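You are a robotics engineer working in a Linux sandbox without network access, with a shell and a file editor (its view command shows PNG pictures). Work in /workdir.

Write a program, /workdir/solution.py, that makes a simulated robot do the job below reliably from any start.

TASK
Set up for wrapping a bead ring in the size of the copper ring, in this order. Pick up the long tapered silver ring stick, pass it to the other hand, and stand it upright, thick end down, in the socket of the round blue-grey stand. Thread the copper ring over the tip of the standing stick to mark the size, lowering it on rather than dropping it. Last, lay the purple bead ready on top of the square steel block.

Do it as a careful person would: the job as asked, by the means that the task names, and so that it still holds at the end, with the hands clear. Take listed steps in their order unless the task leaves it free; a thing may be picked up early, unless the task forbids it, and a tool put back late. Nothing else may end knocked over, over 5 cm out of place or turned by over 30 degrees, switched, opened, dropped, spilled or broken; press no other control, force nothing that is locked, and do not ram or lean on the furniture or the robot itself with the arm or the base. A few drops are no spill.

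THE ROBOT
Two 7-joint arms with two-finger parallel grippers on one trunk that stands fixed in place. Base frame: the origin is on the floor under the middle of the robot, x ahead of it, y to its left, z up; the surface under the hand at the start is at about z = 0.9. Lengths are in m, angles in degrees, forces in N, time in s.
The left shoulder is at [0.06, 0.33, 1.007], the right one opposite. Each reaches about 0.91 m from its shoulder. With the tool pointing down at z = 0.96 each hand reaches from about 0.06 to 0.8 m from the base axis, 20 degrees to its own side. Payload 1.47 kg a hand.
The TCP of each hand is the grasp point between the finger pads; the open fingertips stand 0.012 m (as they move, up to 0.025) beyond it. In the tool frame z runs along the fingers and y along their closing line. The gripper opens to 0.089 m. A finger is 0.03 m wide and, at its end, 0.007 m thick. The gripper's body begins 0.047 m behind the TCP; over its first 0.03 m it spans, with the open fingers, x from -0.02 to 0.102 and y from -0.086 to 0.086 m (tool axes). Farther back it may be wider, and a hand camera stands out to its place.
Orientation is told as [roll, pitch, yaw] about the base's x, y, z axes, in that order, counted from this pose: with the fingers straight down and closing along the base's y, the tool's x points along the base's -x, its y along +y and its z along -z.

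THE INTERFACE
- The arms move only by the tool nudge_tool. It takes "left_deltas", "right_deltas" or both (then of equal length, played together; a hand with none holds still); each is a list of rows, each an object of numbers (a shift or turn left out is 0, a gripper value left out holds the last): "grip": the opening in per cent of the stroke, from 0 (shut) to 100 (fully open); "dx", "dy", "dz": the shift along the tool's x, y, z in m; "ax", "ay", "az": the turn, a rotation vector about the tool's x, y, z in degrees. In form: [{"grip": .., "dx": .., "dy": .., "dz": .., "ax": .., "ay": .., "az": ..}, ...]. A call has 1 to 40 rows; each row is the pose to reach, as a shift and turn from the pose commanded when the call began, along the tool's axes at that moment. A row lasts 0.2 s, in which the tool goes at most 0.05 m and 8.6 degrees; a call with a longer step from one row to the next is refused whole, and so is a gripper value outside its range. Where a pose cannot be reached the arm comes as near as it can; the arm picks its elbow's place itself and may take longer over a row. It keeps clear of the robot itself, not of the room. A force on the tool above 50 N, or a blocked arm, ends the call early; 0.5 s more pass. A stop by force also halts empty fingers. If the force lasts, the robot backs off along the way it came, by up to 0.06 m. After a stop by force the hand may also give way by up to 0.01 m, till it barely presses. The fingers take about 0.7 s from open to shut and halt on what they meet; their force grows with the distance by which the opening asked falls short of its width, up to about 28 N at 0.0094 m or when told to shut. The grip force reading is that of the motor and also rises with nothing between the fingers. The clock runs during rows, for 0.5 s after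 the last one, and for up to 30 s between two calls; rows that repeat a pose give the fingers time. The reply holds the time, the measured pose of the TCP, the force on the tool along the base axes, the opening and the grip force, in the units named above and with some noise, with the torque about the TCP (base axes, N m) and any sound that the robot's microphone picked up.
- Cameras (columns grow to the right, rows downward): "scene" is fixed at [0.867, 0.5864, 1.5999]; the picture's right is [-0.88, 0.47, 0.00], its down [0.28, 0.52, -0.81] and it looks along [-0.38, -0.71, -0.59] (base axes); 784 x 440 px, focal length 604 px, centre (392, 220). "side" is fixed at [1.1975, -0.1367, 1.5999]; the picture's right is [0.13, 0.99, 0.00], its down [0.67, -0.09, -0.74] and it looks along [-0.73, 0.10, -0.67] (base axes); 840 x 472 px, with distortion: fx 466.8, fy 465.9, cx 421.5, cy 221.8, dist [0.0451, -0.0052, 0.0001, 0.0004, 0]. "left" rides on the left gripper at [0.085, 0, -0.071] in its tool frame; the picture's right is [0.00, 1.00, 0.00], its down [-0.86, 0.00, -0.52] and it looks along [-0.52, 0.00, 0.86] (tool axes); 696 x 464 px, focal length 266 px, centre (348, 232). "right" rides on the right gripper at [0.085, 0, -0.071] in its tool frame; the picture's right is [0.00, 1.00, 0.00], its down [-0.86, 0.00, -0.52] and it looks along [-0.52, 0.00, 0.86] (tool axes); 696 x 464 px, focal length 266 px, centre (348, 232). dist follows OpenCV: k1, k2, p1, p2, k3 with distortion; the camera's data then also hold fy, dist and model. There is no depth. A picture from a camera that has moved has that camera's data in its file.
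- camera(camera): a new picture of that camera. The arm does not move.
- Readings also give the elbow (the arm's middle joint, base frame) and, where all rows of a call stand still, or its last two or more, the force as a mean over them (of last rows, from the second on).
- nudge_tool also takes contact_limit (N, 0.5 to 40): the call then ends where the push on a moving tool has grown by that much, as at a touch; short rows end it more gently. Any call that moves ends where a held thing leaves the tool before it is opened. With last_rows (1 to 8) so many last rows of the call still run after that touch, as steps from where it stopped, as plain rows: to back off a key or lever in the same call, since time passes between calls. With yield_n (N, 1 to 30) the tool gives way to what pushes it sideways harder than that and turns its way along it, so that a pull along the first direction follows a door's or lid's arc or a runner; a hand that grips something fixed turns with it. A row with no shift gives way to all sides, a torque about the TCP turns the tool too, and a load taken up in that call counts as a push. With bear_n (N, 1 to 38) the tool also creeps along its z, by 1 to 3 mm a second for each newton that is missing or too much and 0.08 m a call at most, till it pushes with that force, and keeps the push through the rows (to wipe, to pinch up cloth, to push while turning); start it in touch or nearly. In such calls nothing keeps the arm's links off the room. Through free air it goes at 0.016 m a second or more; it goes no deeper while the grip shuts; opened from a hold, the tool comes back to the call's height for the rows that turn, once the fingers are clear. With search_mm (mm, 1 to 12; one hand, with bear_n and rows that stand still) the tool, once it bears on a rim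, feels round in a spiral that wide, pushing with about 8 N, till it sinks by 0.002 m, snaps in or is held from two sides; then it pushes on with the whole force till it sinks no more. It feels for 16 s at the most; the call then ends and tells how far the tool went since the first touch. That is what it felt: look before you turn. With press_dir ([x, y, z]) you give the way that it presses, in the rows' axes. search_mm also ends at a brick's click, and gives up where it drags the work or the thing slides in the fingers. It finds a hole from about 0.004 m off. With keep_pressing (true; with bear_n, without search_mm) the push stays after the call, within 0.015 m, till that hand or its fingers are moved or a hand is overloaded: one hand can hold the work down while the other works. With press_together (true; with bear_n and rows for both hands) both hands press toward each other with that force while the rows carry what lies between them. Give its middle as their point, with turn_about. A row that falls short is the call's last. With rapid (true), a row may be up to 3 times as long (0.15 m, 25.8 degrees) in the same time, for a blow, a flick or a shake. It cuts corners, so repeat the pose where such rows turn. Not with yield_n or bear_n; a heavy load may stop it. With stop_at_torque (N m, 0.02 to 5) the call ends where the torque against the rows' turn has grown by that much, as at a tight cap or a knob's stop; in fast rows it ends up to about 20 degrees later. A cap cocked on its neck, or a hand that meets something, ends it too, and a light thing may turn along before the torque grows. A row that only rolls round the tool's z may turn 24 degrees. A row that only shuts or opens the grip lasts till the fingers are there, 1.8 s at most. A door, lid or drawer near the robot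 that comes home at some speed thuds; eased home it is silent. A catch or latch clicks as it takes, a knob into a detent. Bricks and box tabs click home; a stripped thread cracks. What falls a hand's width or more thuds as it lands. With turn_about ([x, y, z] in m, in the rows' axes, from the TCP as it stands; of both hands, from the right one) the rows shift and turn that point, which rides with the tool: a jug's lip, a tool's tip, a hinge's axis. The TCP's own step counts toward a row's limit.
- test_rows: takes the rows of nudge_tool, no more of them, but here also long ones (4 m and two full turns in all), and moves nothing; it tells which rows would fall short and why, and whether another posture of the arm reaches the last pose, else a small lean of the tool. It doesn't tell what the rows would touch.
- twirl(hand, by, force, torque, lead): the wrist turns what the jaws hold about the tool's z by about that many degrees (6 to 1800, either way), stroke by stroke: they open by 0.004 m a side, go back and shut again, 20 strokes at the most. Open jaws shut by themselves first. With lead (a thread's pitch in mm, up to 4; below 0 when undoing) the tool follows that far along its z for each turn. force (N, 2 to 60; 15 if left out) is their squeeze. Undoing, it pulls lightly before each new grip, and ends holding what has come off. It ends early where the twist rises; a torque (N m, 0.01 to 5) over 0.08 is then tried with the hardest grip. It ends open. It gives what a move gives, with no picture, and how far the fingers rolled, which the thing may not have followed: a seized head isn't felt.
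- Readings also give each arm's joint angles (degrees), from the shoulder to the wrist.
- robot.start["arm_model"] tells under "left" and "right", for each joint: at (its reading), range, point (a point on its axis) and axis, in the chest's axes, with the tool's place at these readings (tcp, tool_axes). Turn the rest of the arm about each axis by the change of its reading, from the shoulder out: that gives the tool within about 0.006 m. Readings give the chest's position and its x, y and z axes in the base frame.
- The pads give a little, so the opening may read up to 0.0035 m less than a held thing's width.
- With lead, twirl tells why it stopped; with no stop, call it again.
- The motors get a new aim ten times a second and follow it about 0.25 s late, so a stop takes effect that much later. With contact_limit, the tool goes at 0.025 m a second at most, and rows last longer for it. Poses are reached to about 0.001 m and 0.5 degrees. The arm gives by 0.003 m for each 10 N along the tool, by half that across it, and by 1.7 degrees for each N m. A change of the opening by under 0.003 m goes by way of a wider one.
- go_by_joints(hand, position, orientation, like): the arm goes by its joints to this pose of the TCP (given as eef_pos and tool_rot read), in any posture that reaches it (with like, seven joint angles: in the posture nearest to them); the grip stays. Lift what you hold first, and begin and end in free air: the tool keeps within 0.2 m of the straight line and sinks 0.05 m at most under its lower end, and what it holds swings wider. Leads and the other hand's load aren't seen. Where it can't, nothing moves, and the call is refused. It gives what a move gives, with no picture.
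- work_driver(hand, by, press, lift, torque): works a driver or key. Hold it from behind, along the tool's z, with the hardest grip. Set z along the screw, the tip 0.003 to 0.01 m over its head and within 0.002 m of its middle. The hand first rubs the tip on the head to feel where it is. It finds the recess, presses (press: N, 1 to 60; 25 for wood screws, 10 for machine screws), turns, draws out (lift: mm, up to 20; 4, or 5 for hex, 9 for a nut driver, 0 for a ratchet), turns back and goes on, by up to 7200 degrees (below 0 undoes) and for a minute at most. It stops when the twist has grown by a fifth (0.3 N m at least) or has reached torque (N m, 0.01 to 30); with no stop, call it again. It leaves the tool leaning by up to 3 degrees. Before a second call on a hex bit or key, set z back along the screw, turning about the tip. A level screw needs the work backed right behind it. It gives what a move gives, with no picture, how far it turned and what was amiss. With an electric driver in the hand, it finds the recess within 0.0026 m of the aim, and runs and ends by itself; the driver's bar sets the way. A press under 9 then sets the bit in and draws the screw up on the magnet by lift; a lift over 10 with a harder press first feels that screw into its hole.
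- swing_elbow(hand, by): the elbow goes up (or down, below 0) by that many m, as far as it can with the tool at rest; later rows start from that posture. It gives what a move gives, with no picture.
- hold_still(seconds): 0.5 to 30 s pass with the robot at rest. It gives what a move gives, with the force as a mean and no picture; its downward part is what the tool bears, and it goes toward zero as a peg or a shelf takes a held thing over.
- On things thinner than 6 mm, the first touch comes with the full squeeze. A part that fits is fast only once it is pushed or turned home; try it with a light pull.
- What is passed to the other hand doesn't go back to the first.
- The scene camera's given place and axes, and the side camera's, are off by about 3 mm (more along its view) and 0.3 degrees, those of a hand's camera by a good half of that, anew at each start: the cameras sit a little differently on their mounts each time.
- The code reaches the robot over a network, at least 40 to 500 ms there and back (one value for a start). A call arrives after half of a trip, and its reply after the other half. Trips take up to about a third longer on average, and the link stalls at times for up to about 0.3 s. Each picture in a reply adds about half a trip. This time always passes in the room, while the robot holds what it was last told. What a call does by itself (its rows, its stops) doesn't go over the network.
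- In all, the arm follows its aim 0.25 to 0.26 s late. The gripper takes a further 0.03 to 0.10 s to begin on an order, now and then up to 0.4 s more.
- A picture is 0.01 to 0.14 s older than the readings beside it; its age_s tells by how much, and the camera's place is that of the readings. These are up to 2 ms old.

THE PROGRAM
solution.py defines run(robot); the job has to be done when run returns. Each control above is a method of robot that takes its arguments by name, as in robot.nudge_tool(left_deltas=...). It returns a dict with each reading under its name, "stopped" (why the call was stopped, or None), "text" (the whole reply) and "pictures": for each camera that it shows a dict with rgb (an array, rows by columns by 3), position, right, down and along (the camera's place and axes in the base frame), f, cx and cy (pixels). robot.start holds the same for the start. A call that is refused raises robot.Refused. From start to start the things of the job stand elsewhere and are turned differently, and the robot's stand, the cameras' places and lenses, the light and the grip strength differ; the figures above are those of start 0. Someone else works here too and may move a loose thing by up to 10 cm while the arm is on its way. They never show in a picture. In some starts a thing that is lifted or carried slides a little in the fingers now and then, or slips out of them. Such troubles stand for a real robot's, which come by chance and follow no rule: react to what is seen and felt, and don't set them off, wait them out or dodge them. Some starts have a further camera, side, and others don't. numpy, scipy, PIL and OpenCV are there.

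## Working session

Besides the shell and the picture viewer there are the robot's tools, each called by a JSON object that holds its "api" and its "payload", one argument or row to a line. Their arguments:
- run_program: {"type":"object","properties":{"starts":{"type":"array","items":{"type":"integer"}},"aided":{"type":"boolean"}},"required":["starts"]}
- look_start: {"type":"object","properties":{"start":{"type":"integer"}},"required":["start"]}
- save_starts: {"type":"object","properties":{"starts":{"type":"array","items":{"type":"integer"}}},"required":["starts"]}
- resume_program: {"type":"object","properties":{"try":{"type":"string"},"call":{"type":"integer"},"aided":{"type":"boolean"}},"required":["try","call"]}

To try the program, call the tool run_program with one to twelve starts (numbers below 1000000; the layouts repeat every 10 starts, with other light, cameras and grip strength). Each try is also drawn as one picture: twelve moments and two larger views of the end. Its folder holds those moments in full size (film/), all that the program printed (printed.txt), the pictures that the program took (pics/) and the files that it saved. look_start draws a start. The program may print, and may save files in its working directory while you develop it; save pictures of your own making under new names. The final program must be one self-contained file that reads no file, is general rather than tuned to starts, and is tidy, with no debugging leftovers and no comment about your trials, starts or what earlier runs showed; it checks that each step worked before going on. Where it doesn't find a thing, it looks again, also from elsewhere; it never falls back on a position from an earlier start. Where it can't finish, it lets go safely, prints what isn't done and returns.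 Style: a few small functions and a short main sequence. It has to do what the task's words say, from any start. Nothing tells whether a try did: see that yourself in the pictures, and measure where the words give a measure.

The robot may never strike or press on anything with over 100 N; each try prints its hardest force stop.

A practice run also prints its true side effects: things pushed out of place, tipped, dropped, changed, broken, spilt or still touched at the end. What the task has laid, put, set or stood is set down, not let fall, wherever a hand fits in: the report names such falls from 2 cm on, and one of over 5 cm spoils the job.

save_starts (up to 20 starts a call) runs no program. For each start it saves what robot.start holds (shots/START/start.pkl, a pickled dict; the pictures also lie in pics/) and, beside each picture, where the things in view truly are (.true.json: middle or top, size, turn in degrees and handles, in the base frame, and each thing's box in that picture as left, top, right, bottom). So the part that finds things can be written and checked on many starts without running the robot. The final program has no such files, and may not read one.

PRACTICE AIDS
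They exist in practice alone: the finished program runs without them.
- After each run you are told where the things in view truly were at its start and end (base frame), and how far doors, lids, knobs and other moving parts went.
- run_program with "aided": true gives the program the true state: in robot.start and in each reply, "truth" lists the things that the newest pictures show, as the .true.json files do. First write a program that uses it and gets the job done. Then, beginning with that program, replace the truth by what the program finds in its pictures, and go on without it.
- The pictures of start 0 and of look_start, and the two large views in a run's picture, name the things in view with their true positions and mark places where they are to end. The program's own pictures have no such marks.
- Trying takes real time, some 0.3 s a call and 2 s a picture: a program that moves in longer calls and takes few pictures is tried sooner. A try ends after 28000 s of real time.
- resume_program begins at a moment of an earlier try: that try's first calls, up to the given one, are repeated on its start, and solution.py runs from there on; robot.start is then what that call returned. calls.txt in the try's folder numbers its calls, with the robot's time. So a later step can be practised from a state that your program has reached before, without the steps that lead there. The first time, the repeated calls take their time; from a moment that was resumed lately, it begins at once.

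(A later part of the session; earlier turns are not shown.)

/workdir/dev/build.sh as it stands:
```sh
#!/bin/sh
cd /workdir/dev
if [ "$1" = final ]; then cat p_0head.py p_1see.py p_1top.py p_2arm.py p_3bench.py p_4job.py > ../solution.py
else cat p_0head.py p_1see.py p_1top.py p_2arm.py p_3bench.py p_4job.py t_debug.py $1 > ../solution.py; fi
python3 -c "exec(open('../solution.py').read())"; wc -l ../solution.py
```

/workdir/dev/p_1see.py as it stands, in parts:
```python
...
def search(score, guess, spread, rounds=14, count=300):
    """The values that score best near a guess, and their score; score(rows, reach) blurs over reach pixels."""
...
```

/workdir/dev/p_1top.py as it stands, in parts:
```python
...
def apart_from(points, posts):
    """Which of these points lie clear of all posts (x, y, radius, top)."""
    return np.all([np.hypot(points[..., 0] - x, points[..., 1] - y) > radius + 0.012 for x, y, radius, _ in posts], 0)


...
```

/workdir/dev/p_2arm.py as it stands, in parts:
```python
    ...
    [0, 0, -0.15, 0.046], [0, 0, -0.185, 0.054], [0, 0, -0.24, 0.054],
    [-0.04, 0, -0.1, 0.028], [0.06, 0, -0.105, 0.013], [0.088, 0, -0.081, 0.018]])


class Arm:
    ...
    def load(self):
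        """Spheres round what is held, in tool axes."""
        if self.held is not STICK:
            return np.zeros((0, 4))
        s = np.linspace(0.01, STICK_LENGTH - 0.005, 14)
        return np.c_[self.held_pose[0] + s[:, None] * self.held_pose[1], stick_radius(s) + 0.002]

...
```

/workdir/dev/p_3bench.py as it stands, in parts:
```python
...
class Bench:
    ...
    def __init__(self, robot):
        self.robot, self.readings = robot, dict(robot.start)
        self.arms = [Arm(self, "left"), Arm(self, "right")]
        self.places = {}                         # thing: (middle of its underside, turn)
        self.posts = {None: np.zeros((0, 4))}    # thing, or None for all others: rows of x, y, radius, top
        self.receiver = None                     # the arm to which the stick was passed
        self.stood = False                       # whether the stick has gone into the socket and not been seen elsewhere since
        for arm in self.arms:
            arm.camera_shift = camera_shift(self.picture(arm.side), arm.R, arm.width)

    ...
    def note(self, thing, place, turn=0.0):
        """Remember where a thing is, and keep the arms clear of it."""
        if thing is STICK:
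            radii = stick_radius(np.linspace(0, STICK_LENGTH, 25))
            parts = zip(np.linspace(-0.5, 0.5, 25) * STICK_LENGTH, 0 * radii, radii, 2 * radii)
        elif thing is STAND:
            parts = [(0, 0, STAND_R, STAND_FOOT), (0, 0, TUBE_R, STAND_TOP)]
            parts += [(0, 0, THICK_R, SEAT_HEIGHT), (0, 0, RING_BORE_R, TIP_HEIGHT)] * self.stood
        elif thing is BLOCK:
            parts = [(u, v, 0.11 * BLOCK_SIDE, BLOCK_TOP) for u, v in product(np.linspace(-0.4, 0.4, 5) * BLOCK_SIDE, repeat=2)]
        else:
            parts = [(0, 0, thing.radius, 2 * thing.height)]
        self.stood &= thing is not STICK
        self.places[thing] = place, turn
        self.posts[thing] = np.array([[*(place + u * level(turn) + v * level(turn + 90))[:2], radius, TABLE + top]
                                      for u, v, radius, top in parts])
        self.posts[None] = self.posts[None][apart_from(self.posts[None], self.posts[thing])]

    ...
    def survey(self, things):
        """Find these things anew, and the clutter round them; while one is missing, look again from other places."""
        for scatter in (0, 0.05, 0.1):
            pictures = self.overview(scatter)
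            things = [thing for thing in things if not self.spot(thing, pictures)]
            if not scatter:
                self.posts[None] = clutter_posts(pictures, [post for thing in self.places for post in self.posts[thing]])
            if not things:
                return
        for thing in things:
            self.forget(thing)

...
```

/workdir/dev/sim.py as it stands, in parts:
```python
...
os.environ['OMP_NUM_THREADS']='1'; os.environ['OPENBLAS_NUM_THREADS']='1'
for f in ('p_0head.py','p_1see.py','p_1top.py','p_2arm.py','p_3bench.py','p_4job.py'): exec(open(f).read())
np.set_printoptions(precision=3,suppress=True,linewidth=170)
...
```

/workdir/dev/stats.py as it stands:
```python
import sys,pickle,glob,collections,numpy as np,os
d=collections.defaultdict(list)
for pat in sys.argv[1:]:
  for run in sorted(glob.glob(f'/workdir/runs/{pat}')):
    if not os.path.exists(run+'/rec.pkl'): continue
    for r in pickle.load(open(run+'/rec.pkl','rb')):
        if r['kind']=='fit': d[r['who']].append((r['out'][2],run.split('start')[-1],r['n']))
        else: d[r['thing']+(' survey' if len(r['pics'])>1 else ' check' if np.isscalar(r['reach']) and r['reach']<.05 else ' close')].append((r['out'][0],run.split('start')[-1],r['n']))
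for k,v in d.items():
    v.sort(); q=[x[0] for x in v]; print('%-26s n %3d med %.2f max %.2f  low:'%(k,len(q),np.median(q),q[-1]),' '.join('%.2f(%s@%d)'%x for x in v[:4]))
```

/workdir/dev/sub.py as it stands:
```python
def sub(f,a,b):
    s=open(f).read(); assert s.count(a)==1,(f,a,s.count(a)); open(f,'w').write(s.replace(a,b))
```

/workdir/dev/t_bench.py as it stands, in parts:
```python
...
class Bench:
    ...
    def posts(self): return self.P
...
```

View /workdir/dev/a.png

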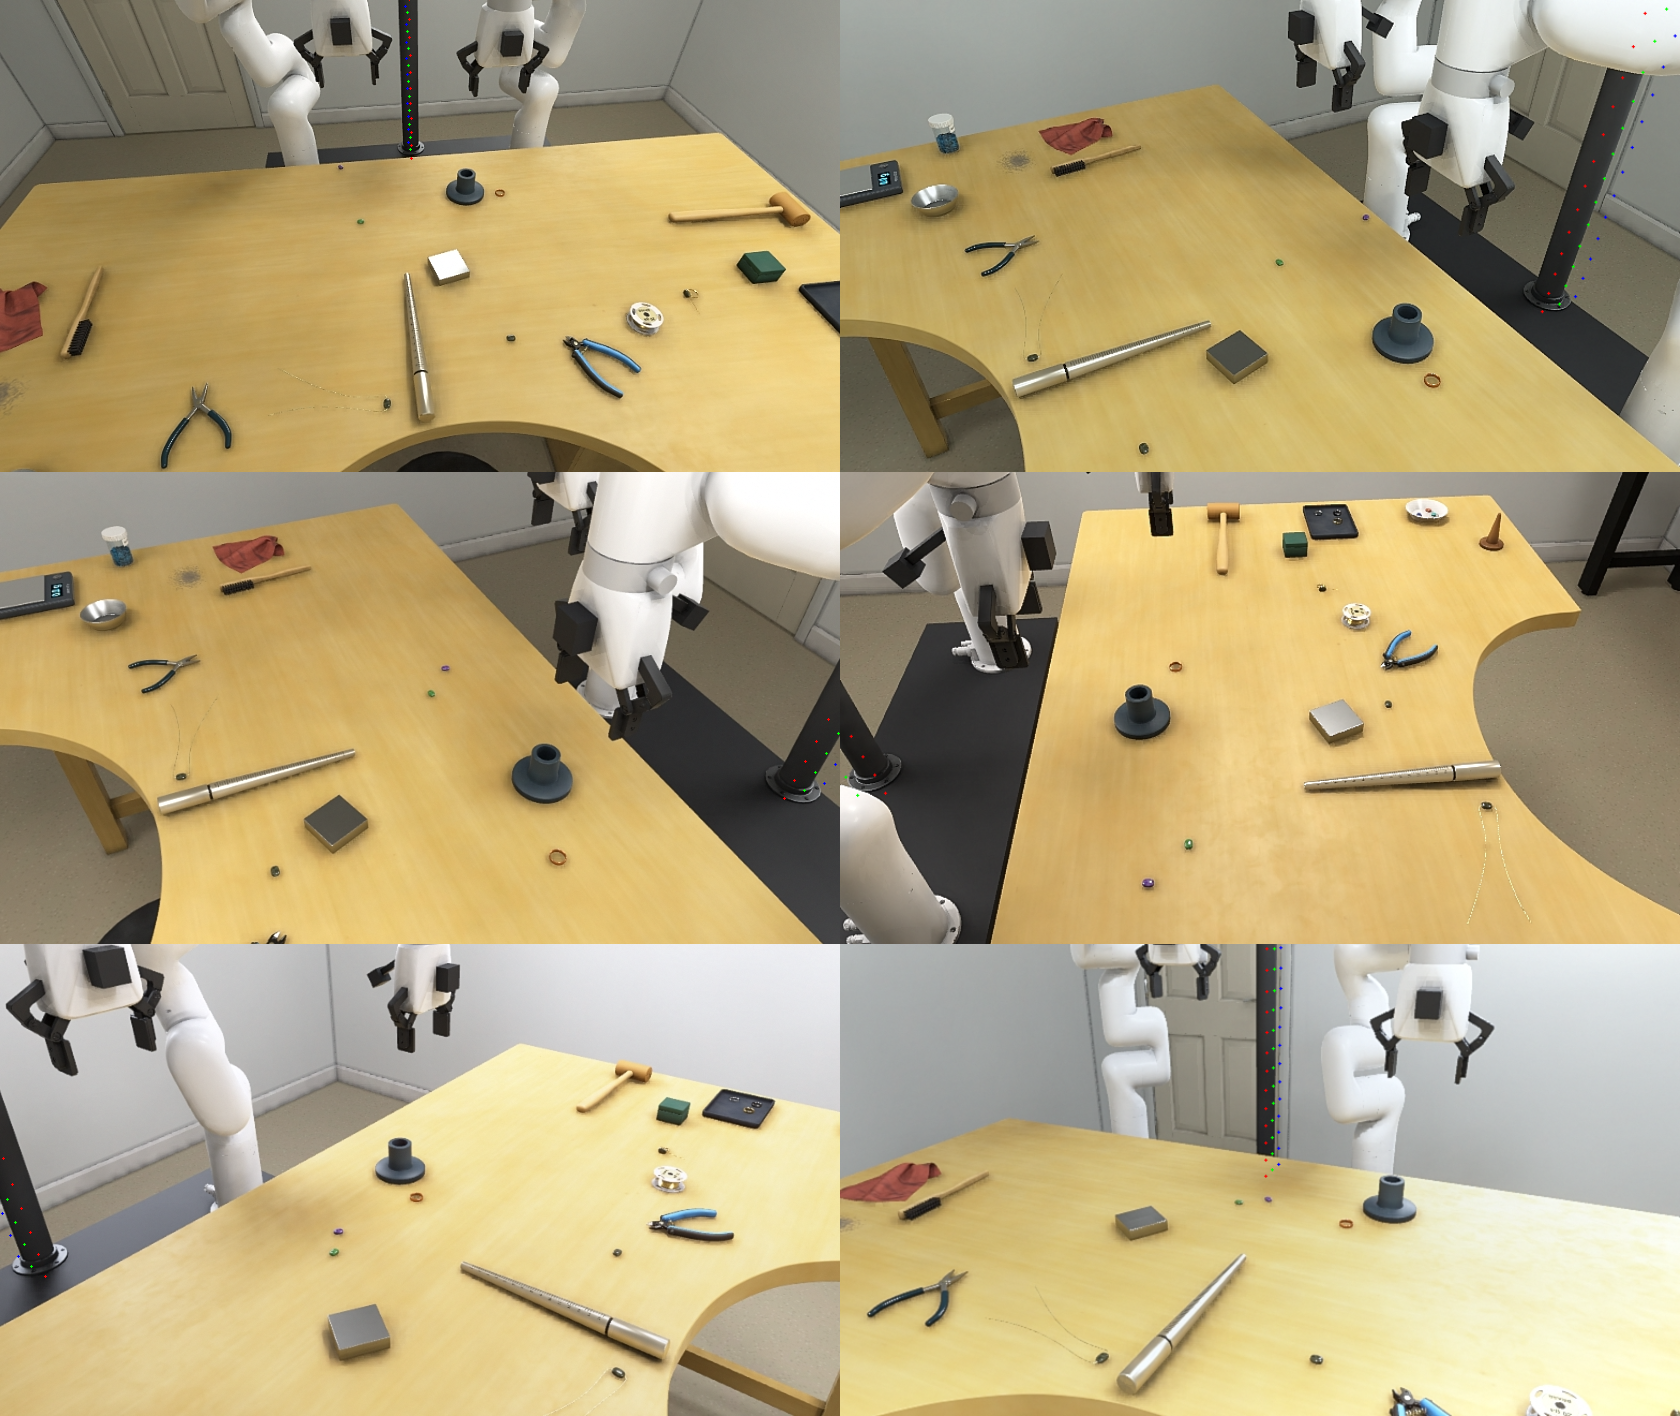

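```bash
cd /workdir/dev; python3 - <<'E'
from sub import sub
sub('p_3bench.py','''        self.places = {}                         # thing: (middle of its underside, turn)
        self.posts = {None: np.zeros((0, 4))}    # thing, or None for all others: rows of x, y, radius, top
        self.receiver = None                     # the arm to which the stick was passed
        self.stood = False                       # whether the stick has gone into the socket and not been seen elsewhere since
''','''        self.places = {}        # thing: (middle of its underside, turn)
        self.receiver = None    # the arm to which the stick was passed
        self.stood = False      # whether the stick has gone into the socket and not been seen elsewhere since
        self.posts = {"mast": MAST, "clutter": np.zeros((0, 4))}    # obstacles, as rows of x, y, radius, top
''')
sub('p_3bench.py','self.posts[None] = self.posts[None][apart_from(self.posts[None], self.posts[thing])]','self.posts["clutter"] = self.posts["clutter"][apart_from(self.posts["clutter"], self.posts[thing])]')
sub('p_3bench.py','self.posts[None] = clutter_posts','self.posts["clutter"] = clutter_posts')
sub('p_2arm.py','''    [-0.04, 0, -0.1, 0.028], [0.06, 0, -0.105, 0.013], [0.088, 0, -0.081, 0.018]])
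''','''    [-0.04, 0, -0.1, 0.028], [0.06, 0, -0.105, 0.013], [0.088, 0, -0.081, 0.018]])
MAST = np.array([[-0.1, 0.0, 0.04, 2.0]])    # the robot's pole between its shoulders: x, y, radius, top
''')
E
grep -n "posts\[None\]" *.py | cut -c1-100; ./build.sh; (timeout 560 python3 sim.py 'range(120,127)' > s1.txt 2>&1 &) ; timeout 540 python3 sim.py 'range(127,134)'; sleep 20; cat s1.txt
```

```text
1136 ../solution.py
127 ok stand(0.40,-0.27) ring(0.30,-0.23) bead(0.48,-0.52) block(0.62,-0.25) 64s []
128 ok stand(0.40,0.13) ring(0.37,0.22) bead(0.35,-0.21) block(0.62,0.14) 53s []
129 ok stand(0.40,0.03) ring(0.31,0.30) bead(0.47,-0.05) block(0.67,0.03) 60s []
130 ok stand(0.40,0.08) ring(0.27,0.13) bead(0.35,-0.00) block(0.59,-0.28) 77s []
131 ok stand(0.35,0.13) ring(0.36,0.26) bead(0.23,-0.21) block(0.67,0.13) 50s []
132 ok stand(0.40,-0.17) ring(0.49,0.13) bead(0.32,-0.17) block(0.71,-0.45) 57s []
133 ok stand(0.40,0.43) ring(0.48,0.58) bead(0.40,0.35) block(0.65,0.15) 43s []
120 ok stand(0.35,0.33) ring(0.30,0.63) bead(0.36,-0.03) block(0.54,0.11) 51s []
121 ok stand(0.35,0.13) ring(0.31,0.37) bead(0.35,0.03) block(0.49,0.01) 61s []
122 ok stand(0.40,0.33) ring(0.30,0.40) bead(0.29,0.27) block(0.60,0.28) 64s []
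123 ok stand(0.35,0.23) ring(0.21,0.24) bead(0.24,-0.07) block(0.62,0.24) 65s []
124 ok stand(0.40,0.33) ring(0.45,0.63) bead(0.43,0.21) block(0.71,0.04) 48s []
125 ok stand(0.35,0.33) ring(0.33,0.41) bead(0.24,-0.00) block(0.62,0.28) 48s []
126 ok stand(0.35,-0.27) ring(0.44,-0.14) bead(0.22,-0.34) block(0.45,-0.59) 43s []
```

{"api": "run_program", "payload": {
  "starts": [5000,5001,5002,5003,5004,5005,5006,5007,5008,5009]
}}

```text
start 5000: the program ran to its end; ended at 330 s after 120 calls; force stops 0; side effects: none; picture: runs/026_start5000/film.png
truly, at the start (base frame, m): ring stick middle [0.737, -0.086, 0.91], turned 90.0 degrees; ring stick stand socket top [0.35, 0.08, 0.912], turned -90.0 degrees; copper ring middle [0.362, 0.162, 0.903], turned -112.0 degrees; amethyst bead middle [0.206, -0.213, 0.903], turned -151.0 degrees; steel bench block top [0.586, -0.002, 0.919], turned 5.0 degrees; jade bead middle [0.42, -0.17, 0.903], turned -90.0 degrees; ring stick stand middle [0.35, 0.08, 0.93], turned -90.0 degrees; steel bench block middle [0.586, -0.002, 0.909], turned 13.0 degrees
truly, at the end (base frame, m): ring stick middle [0.352, 0.079, 1.057], turned -96.0 degrees; ring stick stand socket top [0.351, 0.079, 0.912], turned -90.0 degrees; copper ring middle [0.352, 0.079, 1.068], turned -97.0 degrees; amethyst bead middle [0.586, -0.005, 0.922], turned 119.0 degrees; steel bench block top [0.586, -0.002, 0.919], turned 5.0 degrees
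truly, parts that move: green ring box lid turns from 0 (shut) to 95 (open) degrees: -0 at the start, -0 to -0 on the way, -0 at the end; wire nippers handle turns from 20 (shut) to 0 (open) degrees: 20 at the start, 20 to 20 on the way, 20 at the end; chain-nose pliers handle turns from 34 (shut) to 0 (open) degrees: 34 at the start, 34 to 34 on the way, 34 at the end
ok

start 5001: the program ran to its end; ended at 295 s after 118 calls; force stops 0; side effects: none; picture: runs/026_start5001/film.png
truly, at the start (base frame, m): ring stick middle [0.787, -0.236, 0.91], turned 90.0 degrees; ring stick stand socket top [0.4, -0.07, 0.912], turned -90.0 degrees; copper ring middle [0.454, 0.058, 0.903], turned 124.0 degrees; amethyst bead middle [0.417, -0.375, 0.903], turned -10.0 degrees; steel bench block top [0.711, -0.11, 0.919], turned -77.0 degrees; ring stick stand middle [0.4, -0.07, 0.93], turned -90.0 degrees; jade bead middle [0.47, -0.32, 0.903], turned -90.0 degrees
truly, at the end (base frame, m): ring stick middle [0.401, -0.07, 1.057], turned -66.0 degrees; ring stick stand socket top [0.401, -0.07, 0.912], turned -90.0 degrees; copper ring middle [0.401, -0.07, 1.067], turned 155.0 degrees; amethyst bead middle [0.712, -0.106, 0.922], turned -25.0 degrees; steel bench block top [0.711, -0.11, 0.919], turned -77.0 degrees
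truly, parts that move: green ring box lid turns from 0 (shut) to 95 (open) degrees: -0 at the start, -0 to -0 on the way, -0 at the end; wire nippers handle turns from 20 (shut) to 0 (open) degrees: 20 at the start, 20 to 20 on the way, 20 at the end; chain-nose pliers handle turns from 34 (shut) to 0 (open) degrees: 34 at the start, 34 to 34 on the way, 34 at the end
ok

start 5002: the program ran to its end; ended at 298 s after 118 calls; force stops 0; side effects: none; picture: runs/026_start5002/film.png
truly, at the start (base frame, m): ring stick middle [0.737, -0.086, 0.91], turned 90.0 degrees; ring stick stand socket top [0.35, 0.08, 0.912], turned -90.0 degrees; copper ring middle [0.289, 0.252, 0.903], turned 166.0 degrees; amethyst bead middle [0.272, -0.245, 0.903], turned 155.0 degrees; steel bench block top [0.534, -0.078, 0.919], turned -40.0 degrees; ring stick stand middle [0.35, 0.08, 0.93], turned -90.0 degrees; jade bead middle [0.42, -0.17, 0.903], turned -90.0 degrees; steel bench block middle [0.534, -0.078, 0.909], turned -32.0 degrees
truly, at the end (base frame, m): ring stick middle [0.349, 0.081, 1.057], turned 7.0 degrees; ring stick stand socket top [0.349, 0.081, 0.912], turned -90.0 degrees; copper ring middle [0.349, 0.081, 1.067], turned 2.0 degrees; amethyst bead middle [0.534, -0.076, 0.922], turned 140.0 degrees; steel bench block top [0.534, -0.078, 0.919], turned -40.0 degrees
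truly, parts that move: green ring box lid turns from 0 (shut) to 95 (open) degrees: -0 at the start, -0 to -0 on the way, -0 at the end; wire nippers handle turns from 20 (shut) to 0 (open) degrees: 20 at the start, 20 to 20 on the way, 20 at the end; chain-nose pliers handle turns from 34 (shut) to 0 (open) degrees: 34 at the start, 34 to 34 on the way, 34 at the end
ok

start 5003: the program ran to its end; ended at 309 s after 122 calls; force stops 0; side effects: none; picture: runs/026_start5003/film.png
truly, at the start (base frame, m): ring stick middle [0.787, 0.264, 0.91], turned 90.0 degrees; ring stick stand socket top [0.4, 0.43, 0.912], turned -90.0 degrees; copper ring middle [0.477, 0.375, 0.903], turned 62.0 degrees; amethyst bead middle [0.439, 0.223, 0.903], turned 49.0 degrees; steel bench block top [0.612, 0.072, 0.919], turned -132.0 degrees; jade bead middle [0.47, 0.18, 0.903], turned -90.0 degrees; steel bench block middle [0.612, 0.072, 0.909], turned -124.0 degrees; ring stick stand middle [0.4, 0.43, 0.93], turned -90.0 degrees
truly, at the end (base frame, m): ring stick middle [0.4, 0.429, 1.057], turned -143.0 degrees; ring stick stand socket top [0.4, 0.429, 0.912], turned -90.0 degrees; copper ring middle [0.4, 0.429, 1.067], turned -178.0 degrees; amethyst bead middle [0.613, 0.073, 0.922], turned 49.0 degrees; steel bench block top [0.612, 0.072, 0.919], turned -132.0 degrees; ring stick stand middle [0.4, 0.429, 0.93], turned -90.0 degrees
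truly, parts that move: chain-nose pliers handle turns from 34 (shut) to 0 (open) degrees: 34 at the start, 34 to 34 on the way, 34 at the end; wire nippers handle turns from 20 (shut) to 0 (open) degrees: 20 at the start, 20 to 20 on the way, 20 at the end
ok

start 5004: the program ran to its end; ended at 302 s after 117 calls; force stops 0; side effects: none; picture: runs/026_start5004/film.png
truly, at the start (base frame, m): ring stick middle [0.787, -0.136, 0.91], turned 90.0 degrees; ring stick stand socket top [0.4, 0.03, 0.912], turned -90.0 degrees; copper ring middle [0.29, 0.192, 0.903], turned 49.0 degrees; amethyst bead middle [0.486, 0.036, 0.903], turned -116.0 degrees; steel bench block top [0.52, -0.04, 0.919], turned 98.0 degrees; ring stick stand middle [0.4, 0.03, 0.93], turned -90.0 degrees; jade bead middle [0.47, -0.22, 0.903], turned -90.0 degrees; steel bench block middle [0.52, -0.04, 0.909], turned 106.0 degrees
truly, at the end (base frame, m): ring stick middle [0.4, 0.032, 1.057], turned -53.0 degrees; ring stick stand socket top [0.4, 0.032, 0.912], turned -91.0 degrees; copper ring middle [0.4, 0.032, 1.068], turned -116.0 degrees; amethyst bead middle [0.521, -0.038, 0.922], turned -130.0 degrees; steel bench block top [0.52, -0.04, 0.919], turned 98.0 degrees
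truly, parts that move: green ring box lid turns from 0 (shut) to 95 (open) degrees: -0 at the start, -0 to -0 on the way, -0 at the end; wire nippers handle turns from 20 (shut) to 0 (open) degrees: 20 at the start, 20 to 20 on the way, 20 at the end; chain-nose pliers handle turns from 34 (shut) to 0 (open) degrees: 34 at the start, 34 to 34 on the way, 34 at the end
ok

start 5005: the program ran to its end; ended at 376 s after 151 calls; force stops 0; side effects: none; picture: runs/026_start5005/film.png
truly, at the start (base frame, m): ring stick middle [0.737, -0.086, 0.91], turned 90.0 degrees; ring stick stand socket top [0.35, 0.08, 0.912], turned -90.0 degrees; copper ring middle [0.305, 0.24, 0.903], turned -123.0 degrees; amethyst bead middle [0.202, -0.151, 0.903], turned -113.0 degrees; steel bench block top [0.619, 0.124, 0.919], turned 119.0 degrees; ring stick stand middle [0.35, 0.08, 0.93], turned -90.0 degrees; jade bead middle [0.42, -0.17, 0.903], turned -90.0 degrees; steel bench block middle [0.619, 0.124, 0.909], turned 127.0 degrees
truly, at the end (base frame, m): ring stick middle [0.351, 0.079, 1.057], turned -97.0 degrees; ring stick stand socket top [0.351, 0.079, 0.912], turned -89.0 degrees; copper ring middle [0.351, 0.079, 1.067], turned -33.0 degrees; amethyst bead middle [0.618, 0.124, 0.922], turned -54.0 degrees; steel bench block top [0.619, 0.124, 0.919], turned 119.0 degrees
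truly, parts that move: green ring box lid turns from 0 (shut) to 95 (open) degrees: -0 at the start, -0 to -0 on the way, -0 at the end; wire nippers handle turns from 20 (shut) to 0 (open) degrees: 20 at the start, 20 to 20 on the way, 20 at the end; chain-nose pliers handle turns from 34 (shut) to 0 (open) degrees: 34 at the start, 34 to 34 on the way, 34 at the end
['56:the right arm finds no clear way', '62:the right arm has no room or reach']

start 5006: the program ran to its end; ended at 346 s after 121 calls; force stops 0; side effects: none; picture: runs/026_start5006/film.png
truly, at the start (base frame, m): ring stick middle [0.737, -0.086, 0.91], turned 90.0 degrees; ring stick stand socket top [0.35, 0.08, 0.912], turned -90.0 degrees; copper ring middle [0.4, 0.234, 0.903], turned -14.0 degrees; amethyst bead middle [0.263, 0.05, 0.903], turned 36.0 degrees; steel bench block top [0.496, -0.239, 0.919], turned -51.0 degrees; ring stick stand middle [0.35, 0.08, 0.93], turned -90.0 degrees; jade bead middle [0.42, -0.17, 0.903], turned -90.0 degrees; steel bench block middle [0.496, -0.239, 0.909], turned -43.0 degrees
truly, at the end (base frame, m): ring stick middle [0.352, 0.079, 1.057], turned -83.0 degrees; ring stick stand socket top [0.351, 0.079, 0.912], turned -90.0 degrees; copper ring middle [0.352, 0.079, 1.066], turned 76.0 degrees; amethyst bead middle [0.494, -0.237, 0.922], turned -38.0 degrees; steel bench block top [0.496, -0.239, 0.919], turned -51.0 degrees
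truly, parts that move: green ring box lid turns from 0 (shut) to 95 (open) degrees: -0 at the start, -0 to -0 on the way, -0 at the end; wire nippers handle turns from 20 (shut) to 0 (open) degrees: 20 at the start, 20 to 20 on the way, 20 at the end; chain-nose pliers handle turns from 34 (shut) to 0 (open) degrees: 34 at the start, 34 to 34 on the way, 34 at the end
ok

start 5007: the program ran to its end; ended at 299 s after 117 calls; force stops 0; side effects: none; picture: runs/026_start5007/film.png
truly, at the start (base frame, m): ring stick middle [0.787, -0.236, 0.91], turned 90.0 degrees; ring stick stand socket top [0.4, -0.07, 0.912], turned -90.0 degrees; copper ring middle [0.259, -0.099, 0.903], turned 153.0 degrees; amethyst bead middle [0.369, -0.165, 0.903], turned 146.0 degrees; steel bench block top [0.581, -0.174, 0.919], turned -163.0 degrees; ring stick stand middle [0.4, -0.07, 0.93], turned -90.0 degrees; jade bead middle [0.47, -0.32, 0.903], turned -90.0 degrees; steel bench block middle [0.581, -0.174, 0.909], turned -155.0 degrees
truly, at the end (base frame, m): ring stick middle [0.401, -0.07, 1.057], turned -64.0 degrees; ring stick stand socket top [0.401, -0.07, 0.912], turned -89.0 degrees; copper ring middle [0.401, -0.07, 1.066], turned -27.0 degrees; amethyst bead middle [0.581, -0.176, 0.922], turned 112.0 degrees; steel bench block top [0.581, -0.174, 0.919], turned -163.0 degrees
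truly, parts that move: green ring box lid turns from 0 (shut) to 95 (open) degrees: -0 at the start, -0 to -0 on the way, -0 at the end; wire nippers handle turns from 20 (shut) to 0 (open) degrees: 20 at the start, 20 to 20 on the way, 20 at the end; chain-nose pliers handle turns from 34 (shut) to 0 (open) degrees: 34 at the start, 34 to 34 on the way, 34 at the end
ok

start 5008: the program ran to its end; ended at 342 s after 120 calls; force stops 0; side effects: none; picture: runs/026_start5008/film.png
truly, at the start (base frame, m): ring stick middle [0.737, -0.086, 0.91], turned 90.0 degrees; ring stick stand socket top [0.35, 0.08, 0.912], turned -90.0 degrees; copper ring middle [0.378, 0.192, 0.903], turned 155.0 degrees; amethyst bead middle [0.212, -0.161, 0.903], turned 116.0 degrees; steel bench block top [0.493, -0.223, 0.919], turned -33.0 degrees; ring stick stand middle [0.35, 0.08, 0.93], turned -90.0 degrees; jade bead middle [0.42, -0.17, 0.903], turned -90.0 degrees; steel bench block middle [0.493, -0.223, 0.909], turned -25.0 degrees
truly, at the end (base frame, m): ring stick middle [0.351, 0.079, 1.057], turned -83.0 degrees; ring stick stand socket top [0.351, 0.079, 0.912], turned -90.0 degrees; copper ring middle [0.351, 0.079, 1.068], turned -131.0 degrees; amethyst bead middle [0.492, -0.223, 0.922], turned 132.0 degrees; steel bench block top [0.493, -0.223, 0.919], turned -33.0 degrees
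truly, parts that move: green ring box lid turns from 0 (shut) to 95 (open) degrees: -0 at the start, -0 to -0 on the way, -0 at the end; wire nippers handle turns from 20 (shut) to 0 (open) degrees: 20 at the start, 20 to 20 on the way, 20 at the end; chain-nose pliers handle turns from 34 (shut) to 0 (open) degrees: 34 at the start, 34 to 34 on the way, 34 at the end
ok

start 5009: the program ran to its end; ended at 346 s after 137 calls; force stops 0; side effects: none; picture: runs/026_start5009/film.png
truly, at the start (base frame, m): ring stick middle [0.787, -0.236, 0.91], turned 90.0 degrees; ring stick stand socket top [0.4, -0.07, 0.912], turned -90.0 degrees; copper ring middle [0.41, 0.218, 0.903], turned -128.0 degrees; amethyst bead middle [0.442, -0.434, 0.903], turned -145.0 degrees; steel bench block top [0.504, -0.067, 0.919], turned -2.0 degrees; ring stick stand middle [0.4, -0.07, 0.93], turned -90.0 degrees; steel bench block middle [0.504, -0.067, 0.909], turned 6.0 degrees; jade bead middle [0.47, -0.32, 0.903], turned -90.0 degrees
truly, at the end (base frame, m): ring stick middle [0.401, -0.07, 1.057], turned -83.0 degrees; ring stick stand socket top [0.401, -0.07, 0.912], turned -90.0 degrees; copper ring middle [0.401, -0.07, 1.069], turned 9.0 degrees; amethyst bead middle [0.515, -0.064, 0.922], turned -88.0 degrees; steel bench block top [0.504, -0.067, 0.919], turned -2.0 degrees
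truly, parts that move: green ring box lid turns from 0 (shut) to 95 (open) degrees: -0 at the start, -0 to -0 on the way, -0 at the end; wire nippers handle turns from 20 (shut) to 0 (open) degrees: 20 at the start, 20 to 20 on the way, 20 at the end; chain-nose pliers handle turns from 34 (shut) to 0 (open) degrees: 34 at the start, 34 to 34 on the way, 34 at the end
ok
```

```bash
cd /workdir/dev; ./lg '026_start5005' 46 68 f | cut -c1-220; echo; ./lg '026_start5009' 88 137 | cut -c1-200; grep -c REFUSED ../runs/026_*/log.txt;  grep "out of reach" ../runs/026_*/log.txt | cut -c1-300; python3 stats.py '026_*'
```

```text
 46 go_by r t104.7 [0.5559, -0.2578, 1.2512] [-38.4, -36.9, 106.9] F [0.1, 0.6, -0.1] w 0.0544 q [ 4 -14 -11 104 44 68 70]
 47 go_by r t107.4 [0.2013, -0.6199, 1.2496] [0.1, -0.2, 60.1] F [0.0, 0.3, -0.6] w 0.0544 q [-23 -22 -27 87 -10 112 68]
 plan left go line_up_stick cost 0.3 1.8s
 REFUSED go_by_joints {'hand': 'left', 'position': [0.482, 0.056, 1.159], 'orientation': [9.116, -74.441, -67.695], 'like': [94.586, -35.716, -71.343, 123.599, -122.81, -18.593, -100.501]} it found no way there; nothing 
 48 go_by l t110.5 [0.5422, 0.0819, 1.1299] [1.5, -71.1, -44.7] F [-0.3, 0.2, -2.7] w 0.0252 q [ 96 -38 -74 127 -113 -1 -106]
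 49 go_by l t111.7 [0.4825, 0.0563, 1.1589] [8.9, -74.5, -67.4] F [-0.3, 0.7, -2.5] w 0.0252 q [ 94 -36 -71 124 -121 -19 -102]
 50 go_by l t113.2 [0.3472, 0.0841, 1.1375] [0.3, -60.1, -90.2] F [0.9, -0.5, -2.2] w 0.0252 q [ 89 -27 -67 116 -143 -56 -87]
 51 nudge l t116.6 [0.3497, 0.0838, 1.0762] [-0.6, -60.3, -89.4] F [0.3, -0.17, -2.41] w 0.0252 q [ 95 -30 -76 125 -142 -50 -96]
 plan right both_look line_up_stick cost 0.9 0.6s
 52 go_by r t130.1 [0.3624, -0.3498, 1.1825] [23.4, 5.6, -150.2] F [-0.1, -0.9, -0.2] w 0.0544 q [ 15 -42 -1 123 -22 88 -16]
 53 go_by r t132.5 [0.2499, -0.1116, 1.0828] [-0.2, -55.2, -0.1] F [-0.2, 0.1, 0.2] w 0.0544 q [ 53 -62 24 158 -33 63 -100]
 54 go_by r t133.8 [0.2558, -0.0229, 1.0956] [-5.8, -58.4, 3.5] F [0.1, -1.2, 0.1] w 0.0544 q [ 45 -40 35 142 -41 64 -89]
 55 go_by r t135.0 [0.2617, 0.0802, 1.0709] [-0.3, -55.1, 0.3] F [0.0, 0.9, -0.2] w 0.0544 q [ 35 -17 46 127 -48 64 -78]
 56 camera right
 plan right go park cost 0.6 0.7s
SETBACK the right arm finds no clear way
Setback: the right arm finds no clear way.
 plan right go park cost 0.6 0.7s
 57 go_by r t149.1 [0.2737, -0.0346, 1.1011] [0.2, -55.1, -0.2] F [-0.2, 0.4, 0.1] w 0.0544 q [ 43 -44 30 145 -36 58 -95]
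 58 go_by r t151.3 [0.3972, -0.3381, 1.2221] [19.6, -22.8, -83.5] F [-0.1, 0.5, -0.5] w 0.0544 q [ 24 -38 -4 116 -28 87 -83]
 59 go_by r t153.5 [0.2015, -0.6185, 1.2496] [-0.2, -0.2, -150.1] F [-0.2, -0.8, -0.7] w 0.0544 q [ 6 -31 -40 87 -21 117 -69]
 plan left go park cost 0.2 0.6s
 60 go_by l t156.4 [0.4971, 0.3012, 1.0867] [-0.1, -59.9, -44.8] F [0.1, 0.4, -2.5] w 0.0252 q [ 66 -27 -79 119 -140 -42 -89]
 61 camera scene
 62 camera side
 plan right <lambda> watch cost inf 0.3s
 plan right go watch cost inf 0.3s
SETBACK the right arm has no room or reach
 plan right <lambda> watch cost 0.3 0.4s
 plan right go watch cost 0.3 0.4s
 63 go_by r t161.3 [0.6241, -0.2606, 1.1852] [0.2, 20.1, 180.0] F [-0.2, -0.2, 0.3] w 0.0544 q [ 24 5 -16 82 -1 73 8]
 64 camera right
 plan right <lambda> watch cost 0.7 0.4s
 plan right go watch cost 0.7 0.4s
 65 go_by r t164.6 [0.5123, 0.0579, 1.178] [3.8, 20.7, -177.7] F [0.0, 0.8, -0.3] w 0.0544 q [ 56 18 -12 65 -13 85 43]
 66 go_by r t166.1 [0.2257, 0.2597, 1.1705] [0.0, 30.2, 179.9] F [-0.9, -0.9, -0.1] w 0.0544 q [ 92 31 -10 47 -25 97 79]
 67 camera right
 plan right <lambda> watch cost 0.7 0.7s
 plan right go watch cost 0.7 0.7s
 68 go_by r t170.7 [0.3249, 0.0873, 1.2396] [23.2, 6.5, -122.8] F [-0.1, -0.1, 0.3] w 0.0544 q [ 80 9 -12 64 -23 104 6]

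MATCH copper ring q 0.71 [0.4094 0.2182 0.9 ] -1.0 1
 91 nudge l t240.0 [0.4133, 0.2137, 0.9374] [0.2, -44.0, 129.9] F [0.08, 0.07, -0.14] w 0.0399
 92 nudge l t242.4 [0.414, 0.2134, 0.9277] [0.1, -44.0, 129.9] F [1.0, -0.5, 0.4] w 0.0399 stopped in row 9 (left hand): TOUCH
 93 nudge l t243.9 [0.4145, 0.2132, 0.9286] [0.1, -44.0, 129.9] F [0.46, -0.13, 2.45] w 0.022
 94 nudge l t245.5 [0.4149, 0.2138, 0.9879] [0.1, -44.0, 129.9] F [-0.36, 0.12, 0.13] w 0.022
FIT thread_ring.upright stick_score q 1.06 origin [ 0.4014 -0.0705 0.9132] d [ 2.4 -0.1 1.2] axis [-0.002 -0. 1. ] was [0. 0. 1.] mid [ 0.4011 -0.0705 1.0582]
FIT thread_ring.held ring_score q 0.63 origin [ 0.3993 -0.0704 1.227 ] d [ 0.3 0. -0.1] axis [ 0.008 -0.014 1. ] was [ 0.003 -0. 1. ] mid
 104 nudge l t272.1 [0.4013, -0.0626, 1.2435] [1.0, -44.7, -95.8] F [-0.55, -0.12, -0.1] w 0.022
 105 nudge l t273.4 [0.4014, -0.0636, 1.2405] [1.0, -44.7, -95.8] F [0.43, -0.13, -0.22] w 0.022
 106 nudge l t276.8 [0.4014, -0.0635, 1.2233] [1.0, -44.7, -95.8] F [-0.02, -0.33, -0.24] w 0.022
 107 nudge l t282.8 [0.4011, -0.0626, 1.1014] [1.0, -44.7, -95.8] F [-0.02, 0.24, -0.32] w 0.0223
 108 nudge l t284.9 [0.4012, -0.0627, 1.0947] [0.9, -44.8, -95.8] F [-0.3, -0.7, 0.0] w 0.0223 stopped in row 7 (left hand): TOUCH
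 109 nudge l t287.0 [0.4014, -0.0627, 1.0948] [0.9, -44.8, -95.8] F [-0.08, -0.16, 0.12] w 0.0404
 110 nudge l t290.9 [0.4057, -0.013, 1.1446] [1.0, -44.8, -95.8] F [-0.28, -0.15, -0.01] w 0.0404
FIT ring_is_on ring_score q 0.46 origin [ 0.4009 -0.0713 1.0679] d [ 1.9 -0.9 1.7] axis [ 0.003 -0.013 1. ] was [0. 0. 1.] mid
 115 nudge r t301.9 [0.1998, -0.6196, 1.25] [-0.1, -0.1, -90.2] F [0.0, -0.16, 0.09] w 0.0317
MATCH purple bead q 0.89 [ 0.4415 -0.4345 0.9 ] 37.5 1
 120 nudge r t312.5 [0.4419, -0.4343, 0.9328] [0.1, -1.1, -142.7] F [-0.33, 0.18, 0.06] w 0.0317
 121 nudge r t314.7 [0.4419, -0.4347, 0.925] [0.1, -1.0, -142.7] F [-0.4, -0.4, -0.3] w 0.0317 stopped in row 8 (right hand): TOUCH
 122 nudge r t316.7 [0.442, -0.4346, 0.9254] [0.1, -1.0, -142.7] F [-0.04, 0.08, 0.58] w 0.0114
 123 nudge r t318.5 [0.4421, -0.434, 0.9855] [0.1, -1.0, -142.7] F [-0.24, -0.04, 0.24] w 0.0114
MATCH steel block q 0.92 [ 0.505 -0.0668 0.9 ] 7.5 1
 129 nudge r t329.5 [0.5054, -0.0705, 0.9517] [0.0, 11.2, -83.1] F [0.01, 0.2, -0.06] w 0.0114
 130 nudge r t331.4 [0.5057, -0.0711, 0.9466] [0.0, 11.2, -83.1] F [0.0, -0.5, 0.4] w 0.0114 stopped in row 6 (right hand): TOUCH
 131 nudge r t333.7 [0.5057, -0.0711, 0.9467] [0.0, 11.2, -83.1] F [0.05, 0.04, 0.22] w 0.0319
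 132 nudge r t337.5 [0.508, -0.0843, 1.0147] [0.0, 11.2, -83.1] F [-0.07, 0.31, -0.1] w 0.0319
MATCH purple bead q 0.86 [ 0.5155 -0.0638 0.919 ] 90.0 1
../runs/026_start5000/log.txt:0
../runs/026_start5001/log.txt:0
../runs/026_start5002/log.txt:0
../runs/026_start5003/log.txt:1
../runs/026_start5004/log.txt:0
../runs/026_start5005/log.txt:1
../runs/026_start5006/log.txt:0
../runs/026_start5007/log.txt:0
../runs/026_start5008/log.txt:0
../runs/026_start5009/log.txt:1
../runs/026_start5001/log.txt:  114 nudge r t285.9 [0.7083, -0.1086, 0.9919] [0.0, -1.1, -22.3] F [-0.8, -0.1, -0.2] w 0.0316 q [  18   56    3   28   -3   95 -138]  ['right hand out of reach, approached as far as the arm can: row 3 (row 3: the arm is stretched; short']
ring stick survey          n  10 med 0.78 max 0.81  low: 0.76(5005@16) 0.76(5007@16) 0.77(5006@16) 0.78(5009@16)
stand survey               n  11 med 0.91 max 0.91  low: 0.89(5004@16) 0.89(5009@16) 0.89(5005@71) 0.90(5007@16)
copper ring survey         n  10 med 0.74 max 0.84  low: 0.65(5005@16) 0.65(5002@16) 0.71(5000@16) 0.72(5006@16)
purple bead survey         n  10 med 0.80 max 0.87  low: 0.75(5007@16) 0.76(5008@16) 0.77(5005@16) 0.79(5000@16)
steel block survey         n  10 med 0.91 max 0.92  low: 0.87(5001@16) 0.90(5007@16) 0.90(5004@16) 0.90(5006@16)
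ring stick close           n  10 med 0.83 max 0.86  low: 0.78(5007@25) 0.78(5009@25) 0.80(5004@25) 0.80(5001@25)
pass_stick.held            n  12 med 1.34 max 1.46  low: 1.24(5000@39) 1.25(5007@38) 1.25(5009@42) 1.29(5008@39)
line_up_stick.upright      n  11 med 0.42 max 0.48  low: 0.39(5006@57) 0.41(5009@73) 0.41(5004@54) 0.41(5001@57)
line_up_stick.held         n  11 med 1.24 max 1.42  low: 0.89(5000@59) 1.11(5001@57) 1.13(5004@54) 1.16(5006@57)
stick_stands.upright       n  10 med 1.76 max 1.88  low: 1.58(5002@63) 1.62(5000@68) 1.66(5005@92) 1.72(5001@66)
copper ring close          n  10 med 0.75 max 0.75  low: 0.71(5009@89) 0.72(5002@71) 0.72(5004@70) 0.72(5001@72)
thread_ring.upright        n  10 med 1.04 max 1.12  low: 0.81(5006@87) 0.93(5000@87) 0.93(5001@85) 1.04(5002@86)
thread_ring.held           n  10 med 0.58 max 0.65  low: 0.52(5001@85) 0.56(5007@87) 0.56(5008@88) 0.58(5006@87)
ring_is_on                 n  10 med 0.47 max 0.54  low: 0.43(5000@96) 0.44(5006@96) 0.45(5005@125) 0.46(5009@112)
purple bead close          n  10 med 0.88 max 0.90  low: 0.77(5006@104) 0.86(5002@101) 0.86(5001@100) 0.88(5007@101)
steel block close          n  10 med 0.92 max 0.93  low: 0.88(5007@109) 0.88(5000@111) 0.91(5001@109) 0.92(5005@141)
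purple bead check          n  10 med 0.87 max 0.88  low: 0.43(5007@116) 0.75(5000@118) 0.86(5009@134) 0.86(5001@116)
```

```bash
cd /workdir/dev; ./lg '026_start5009' 123 137 f | cut -c1-200; ls ../runs/026_start5009/*.pkl | tail -5; python3 - <<'E'
import pickle,cv2,numpy as np,glob
t=[]
for f in sorted(glob.glob('../runs/026_start5009/s1[12]*right.pkl'))[-2:]+sorted(glob.glob('../runs/026_start5009/s13*.pkl')):
    d=pickle.load(open(f,'rb'))[0]; im=d['rgb']; print(f)
    t.append(cv2.resize(im[150:370,238:458],(660,660),interpolation=cv2.INTER_CUBIC))
cv2.imwrite('a.png',np.hstack(t)[...,::-1])
E
for r in ../runs/02[256]_*; do echo -n "$(basename $r) "; python3 - $r <<'E'
import sys,pickle,numpy as np,re
r=pickle.load(open(sys.argv[1]+'/rec.pkl','rb'))
b=[x for x in r if x['kind']=='match' and x['thing']=='steel block'][-1]['out'][1]; c=[x for x in r if x['kind']=='match' and x['thing']=='purple bead'][-1]['out'][1]
L=[l for l in open(sys.argv[1]+'/log.txt') if 'nudge' in l and 'TOUCH' in l.replace('the force on the tool changed by as much as was asked','TOUCH')][-1]
m=re.search(r'\] \[([^\]]*)\] F.* w ([\d.]+)',L); yaw=np.radians(float(m[1].split(',')[2])); d=(c-b)[:2]*1e3
print(m[1],m[2],'along closing %.1f across %.1f'%(d@[-np.sin(yaw),np.cos(yaw)],d@[np.cos(yaw),np.sin(yaw)]))
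E
done
```

```text
 123 nudge r t318.5 [0.4421, -0.434, 0.9855] [0.1, -1.0, -142.7] F [-0.24, -0.04, 0.24] w 0.0114 q [ 23 -18 -34 128 -12 67 -43]
 plan right go hover cost 4.5 1.0s
 124 go_by r t321.2 [0.4942, -0.3334, 1.0259] [3.8, 6.0, -127.1] F [-0.4, 0.9, -0.9] w 0.0114 q [ 56 -23 -50 123 -17 66 -39]
 125 go_by r t322.7 [0.5188, -0.2131, 1.0272] [2.9, 10.6, -112.1] F [0.0, 0.3, 0.1] w 0.0114 q [ 93 -28 -69 117 -23 65 -36]
 126 go_by r t324.4 [0.5042, -0.0712, 0.9842] [-0.1, 11.1, -97.9] F [-0.2, 0.1, -0.3] w 0.0114 q [129 -35 -88 111 -31 65 -31]
 127 camera right
MATCH steel block q 0.92 [ 0.505 -0.0668 0.9 ] 7.5 1
 plan right go hover cost 3.8 0.9s
 128 go_by r t327.2 [0.5053, -0.0715, 0.9844] [0.1, 11.2, -83.0] F [0.0, 0.4, 1.0] w 0.0114 q [132 -40 -88 108 -33 69 -44]
 129 nudge r t329.5 [0.5054, -0.0705, 0.9517] [0.0, 11.2, -83.1] F [0.01, 0.2, -0.06] w 0.0114 q [133 -41 -92 111 -35 65 -44]
 130 nudge r t331.4 [0.5057, -0.0711, 0.9466] [0.0, 11.2, -83.1] F [0.0, -0.5, 0.4] w 0.0114 q [133 -41 -92 112 -36 64 -44] stopped in row 6 (right hand): TOUCH
 131 nudge r t333.7 [0.5057, -0.0711, 0.9467] [0.0, 11.2, -83.1] F [0.05, 0.04, 0.22] w 0.0319 q [133 -41 -92 112 -36 64 -44]
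 132 nudge r t337.5 [0.508, -0.0843, 1.0147] [0.0, 11.2, -83.1] F [-0.07, 0.31, -0.1] w 0.0319 q [130 -39 -85 105 -31 74 -46]
 plan left <lambda> watch cost 0.6 0.5s
 plan right <lambda> watch cost 0.3 0.5s
 plan right go watch cost 0.3 0.5s
 133 go_by r t340.6 [0.5046, -0.1223, 1.0031] [0.0, 20.1, -89.9] F [0.3, 0.3, 0.2] w 0.0319 q [100 -13 -78 117 7 58 -72]
 134 camera right
MATCH purple bead q 0.86 [ 0.5155 -0.0638 0.919 ] 90.0 1
 plan right go park cost 0.5 0.9s
 135 go_by r t343.7 [0.4648, -0.3734, 1.1378] [-0.4, 10.1, -92.5] F [-0.3, 0.4, -0.9] w 0.0319 q [ 67 -29 -58 100 -15 94 -77]
 136 go_by r t346.0 [0.2012, -0.6199, 1.2498] [0.0, 0.2, -119.8] F [0.2, 0.6, -0.2] w 0.0319 q [ 38 -48 -41 83 -38 129 -80]
../runs/026_start5009/s103_left.pkl
../runs/026_start5009/s112_left.pkl
../runs/026_start5009/s118_right.pkl
../runs/026_start5009/s127_right.pkl
../runs/026_start5009/s134_right.pkl
../runs/026_start5009/s118_right.pkl
../runs/026_start5009/s127_right.pkl
../runs/026_start5009/s134_right.pkl
022_start1088 0.0, -1.0, -52.6 0.0112 along closing 5.2 across -1.1
022_start1199 0.0, -12.9, 157.3 0.0114 along closing -10.2 across -1.1
022_start200 0.1, -1.0, -119.8 0.0112 along closing 7.2 across 0.5
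022_start2202 -0.1, -1.0, -45.0 0.0111 along closing -1.4 across -0.7
022_start311 0.0, -0.9, -22.4 0.0113 along closing 4.9 across 0.1
022_start3306 -0.1, -0.7, -22.5 0.0112 along closing 0.1 across 1.6
022_start422 0.0, -1.1, -15.0 0.0117 along closing -0.1 across -0.5
022_start533 0.0, -0.9, -120.1 0.0119 along closing 1.4 across 0.4
022_start644 0.0, -15.0, 157.4 0.0157 along closing 0.5 across -1.3
022_start755 0.0, -1.1, -52.5 0.0113 along closing 9.7 across 0.5
022_start866 0.0, -1.2, -22.4 0.0113 along closing 5.2 across -0.5
022_start977 0.0, -1.0, 127.4 0.0112 along closing 7.5 across 0.1
025_start4000 0.0, -0.9, -134.8 0.0113 along closing 1.8 across 1.8
025_start4001 0.0, -0.7, 60.1 0.0115 along closing -2.7 across 0.4
025_start4002 0.2, -1.1, 134.8 0.0115 along closing 0.7 across 0.7
025_start4003 0.0, -1.0, -120.1 0.0116 along closing -0.3 across -0.4
025_start4004 0.0, 15.0, -127.6 0.0115 along closing 0.1 across -0.7
025_start4005 -0.1, -1.4, 112.4 0.0108 along closing -0.5 across -0.2
025_start4006 0.0, -1.0, -22.5 0.011 along closing -1.4 across 0.6
025_start4007 -0.1, -1.0, 119.8 0.0118 along closing -0.4 across -0.2
025_start4008 0.1, -1.0, -67.3 0.0118 along closing 1.0 across -2.3
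025_start4009 0.0, -13.5, 82.7 0.0115 along closing 1.2 across 1.4
026_start5000 0.0, -0.9, 120.2 0.0108 along closing 1.0 across -1.7
026_start5001 0.0, -1.1, -22.3 0.0115 along closing 2.9 across 0.4
026_start5002 0.0, -1.3, -44.8 0.0116 along closing 0.4 across -1.1
026_start5003 -0.1, -1.1, -135.0 0.0115 along closing 0.0 across 0.0
026_start5004 0.0, 14.9, -127.7 0.0113 along closing 0.1 across -0.7
026_start5005 0.0, -1.1, -52.7 0.0117 along closing -1.5 across -0.5
026_start5006 0.0, -0.9, -37.4 0.0113 along closing 0.2 across -1.4
026_start5007 -0.2, -0.8, 105.0 0.0117 along closing 0.6 across -0.4
026_start5008 -0.1, -1.1, -52.5 0.0118 along closing -0.3 across 0.4
026_start5009 0.0, 11.2, -83.1 0.0114 along closing 10.8 across -1.7
```

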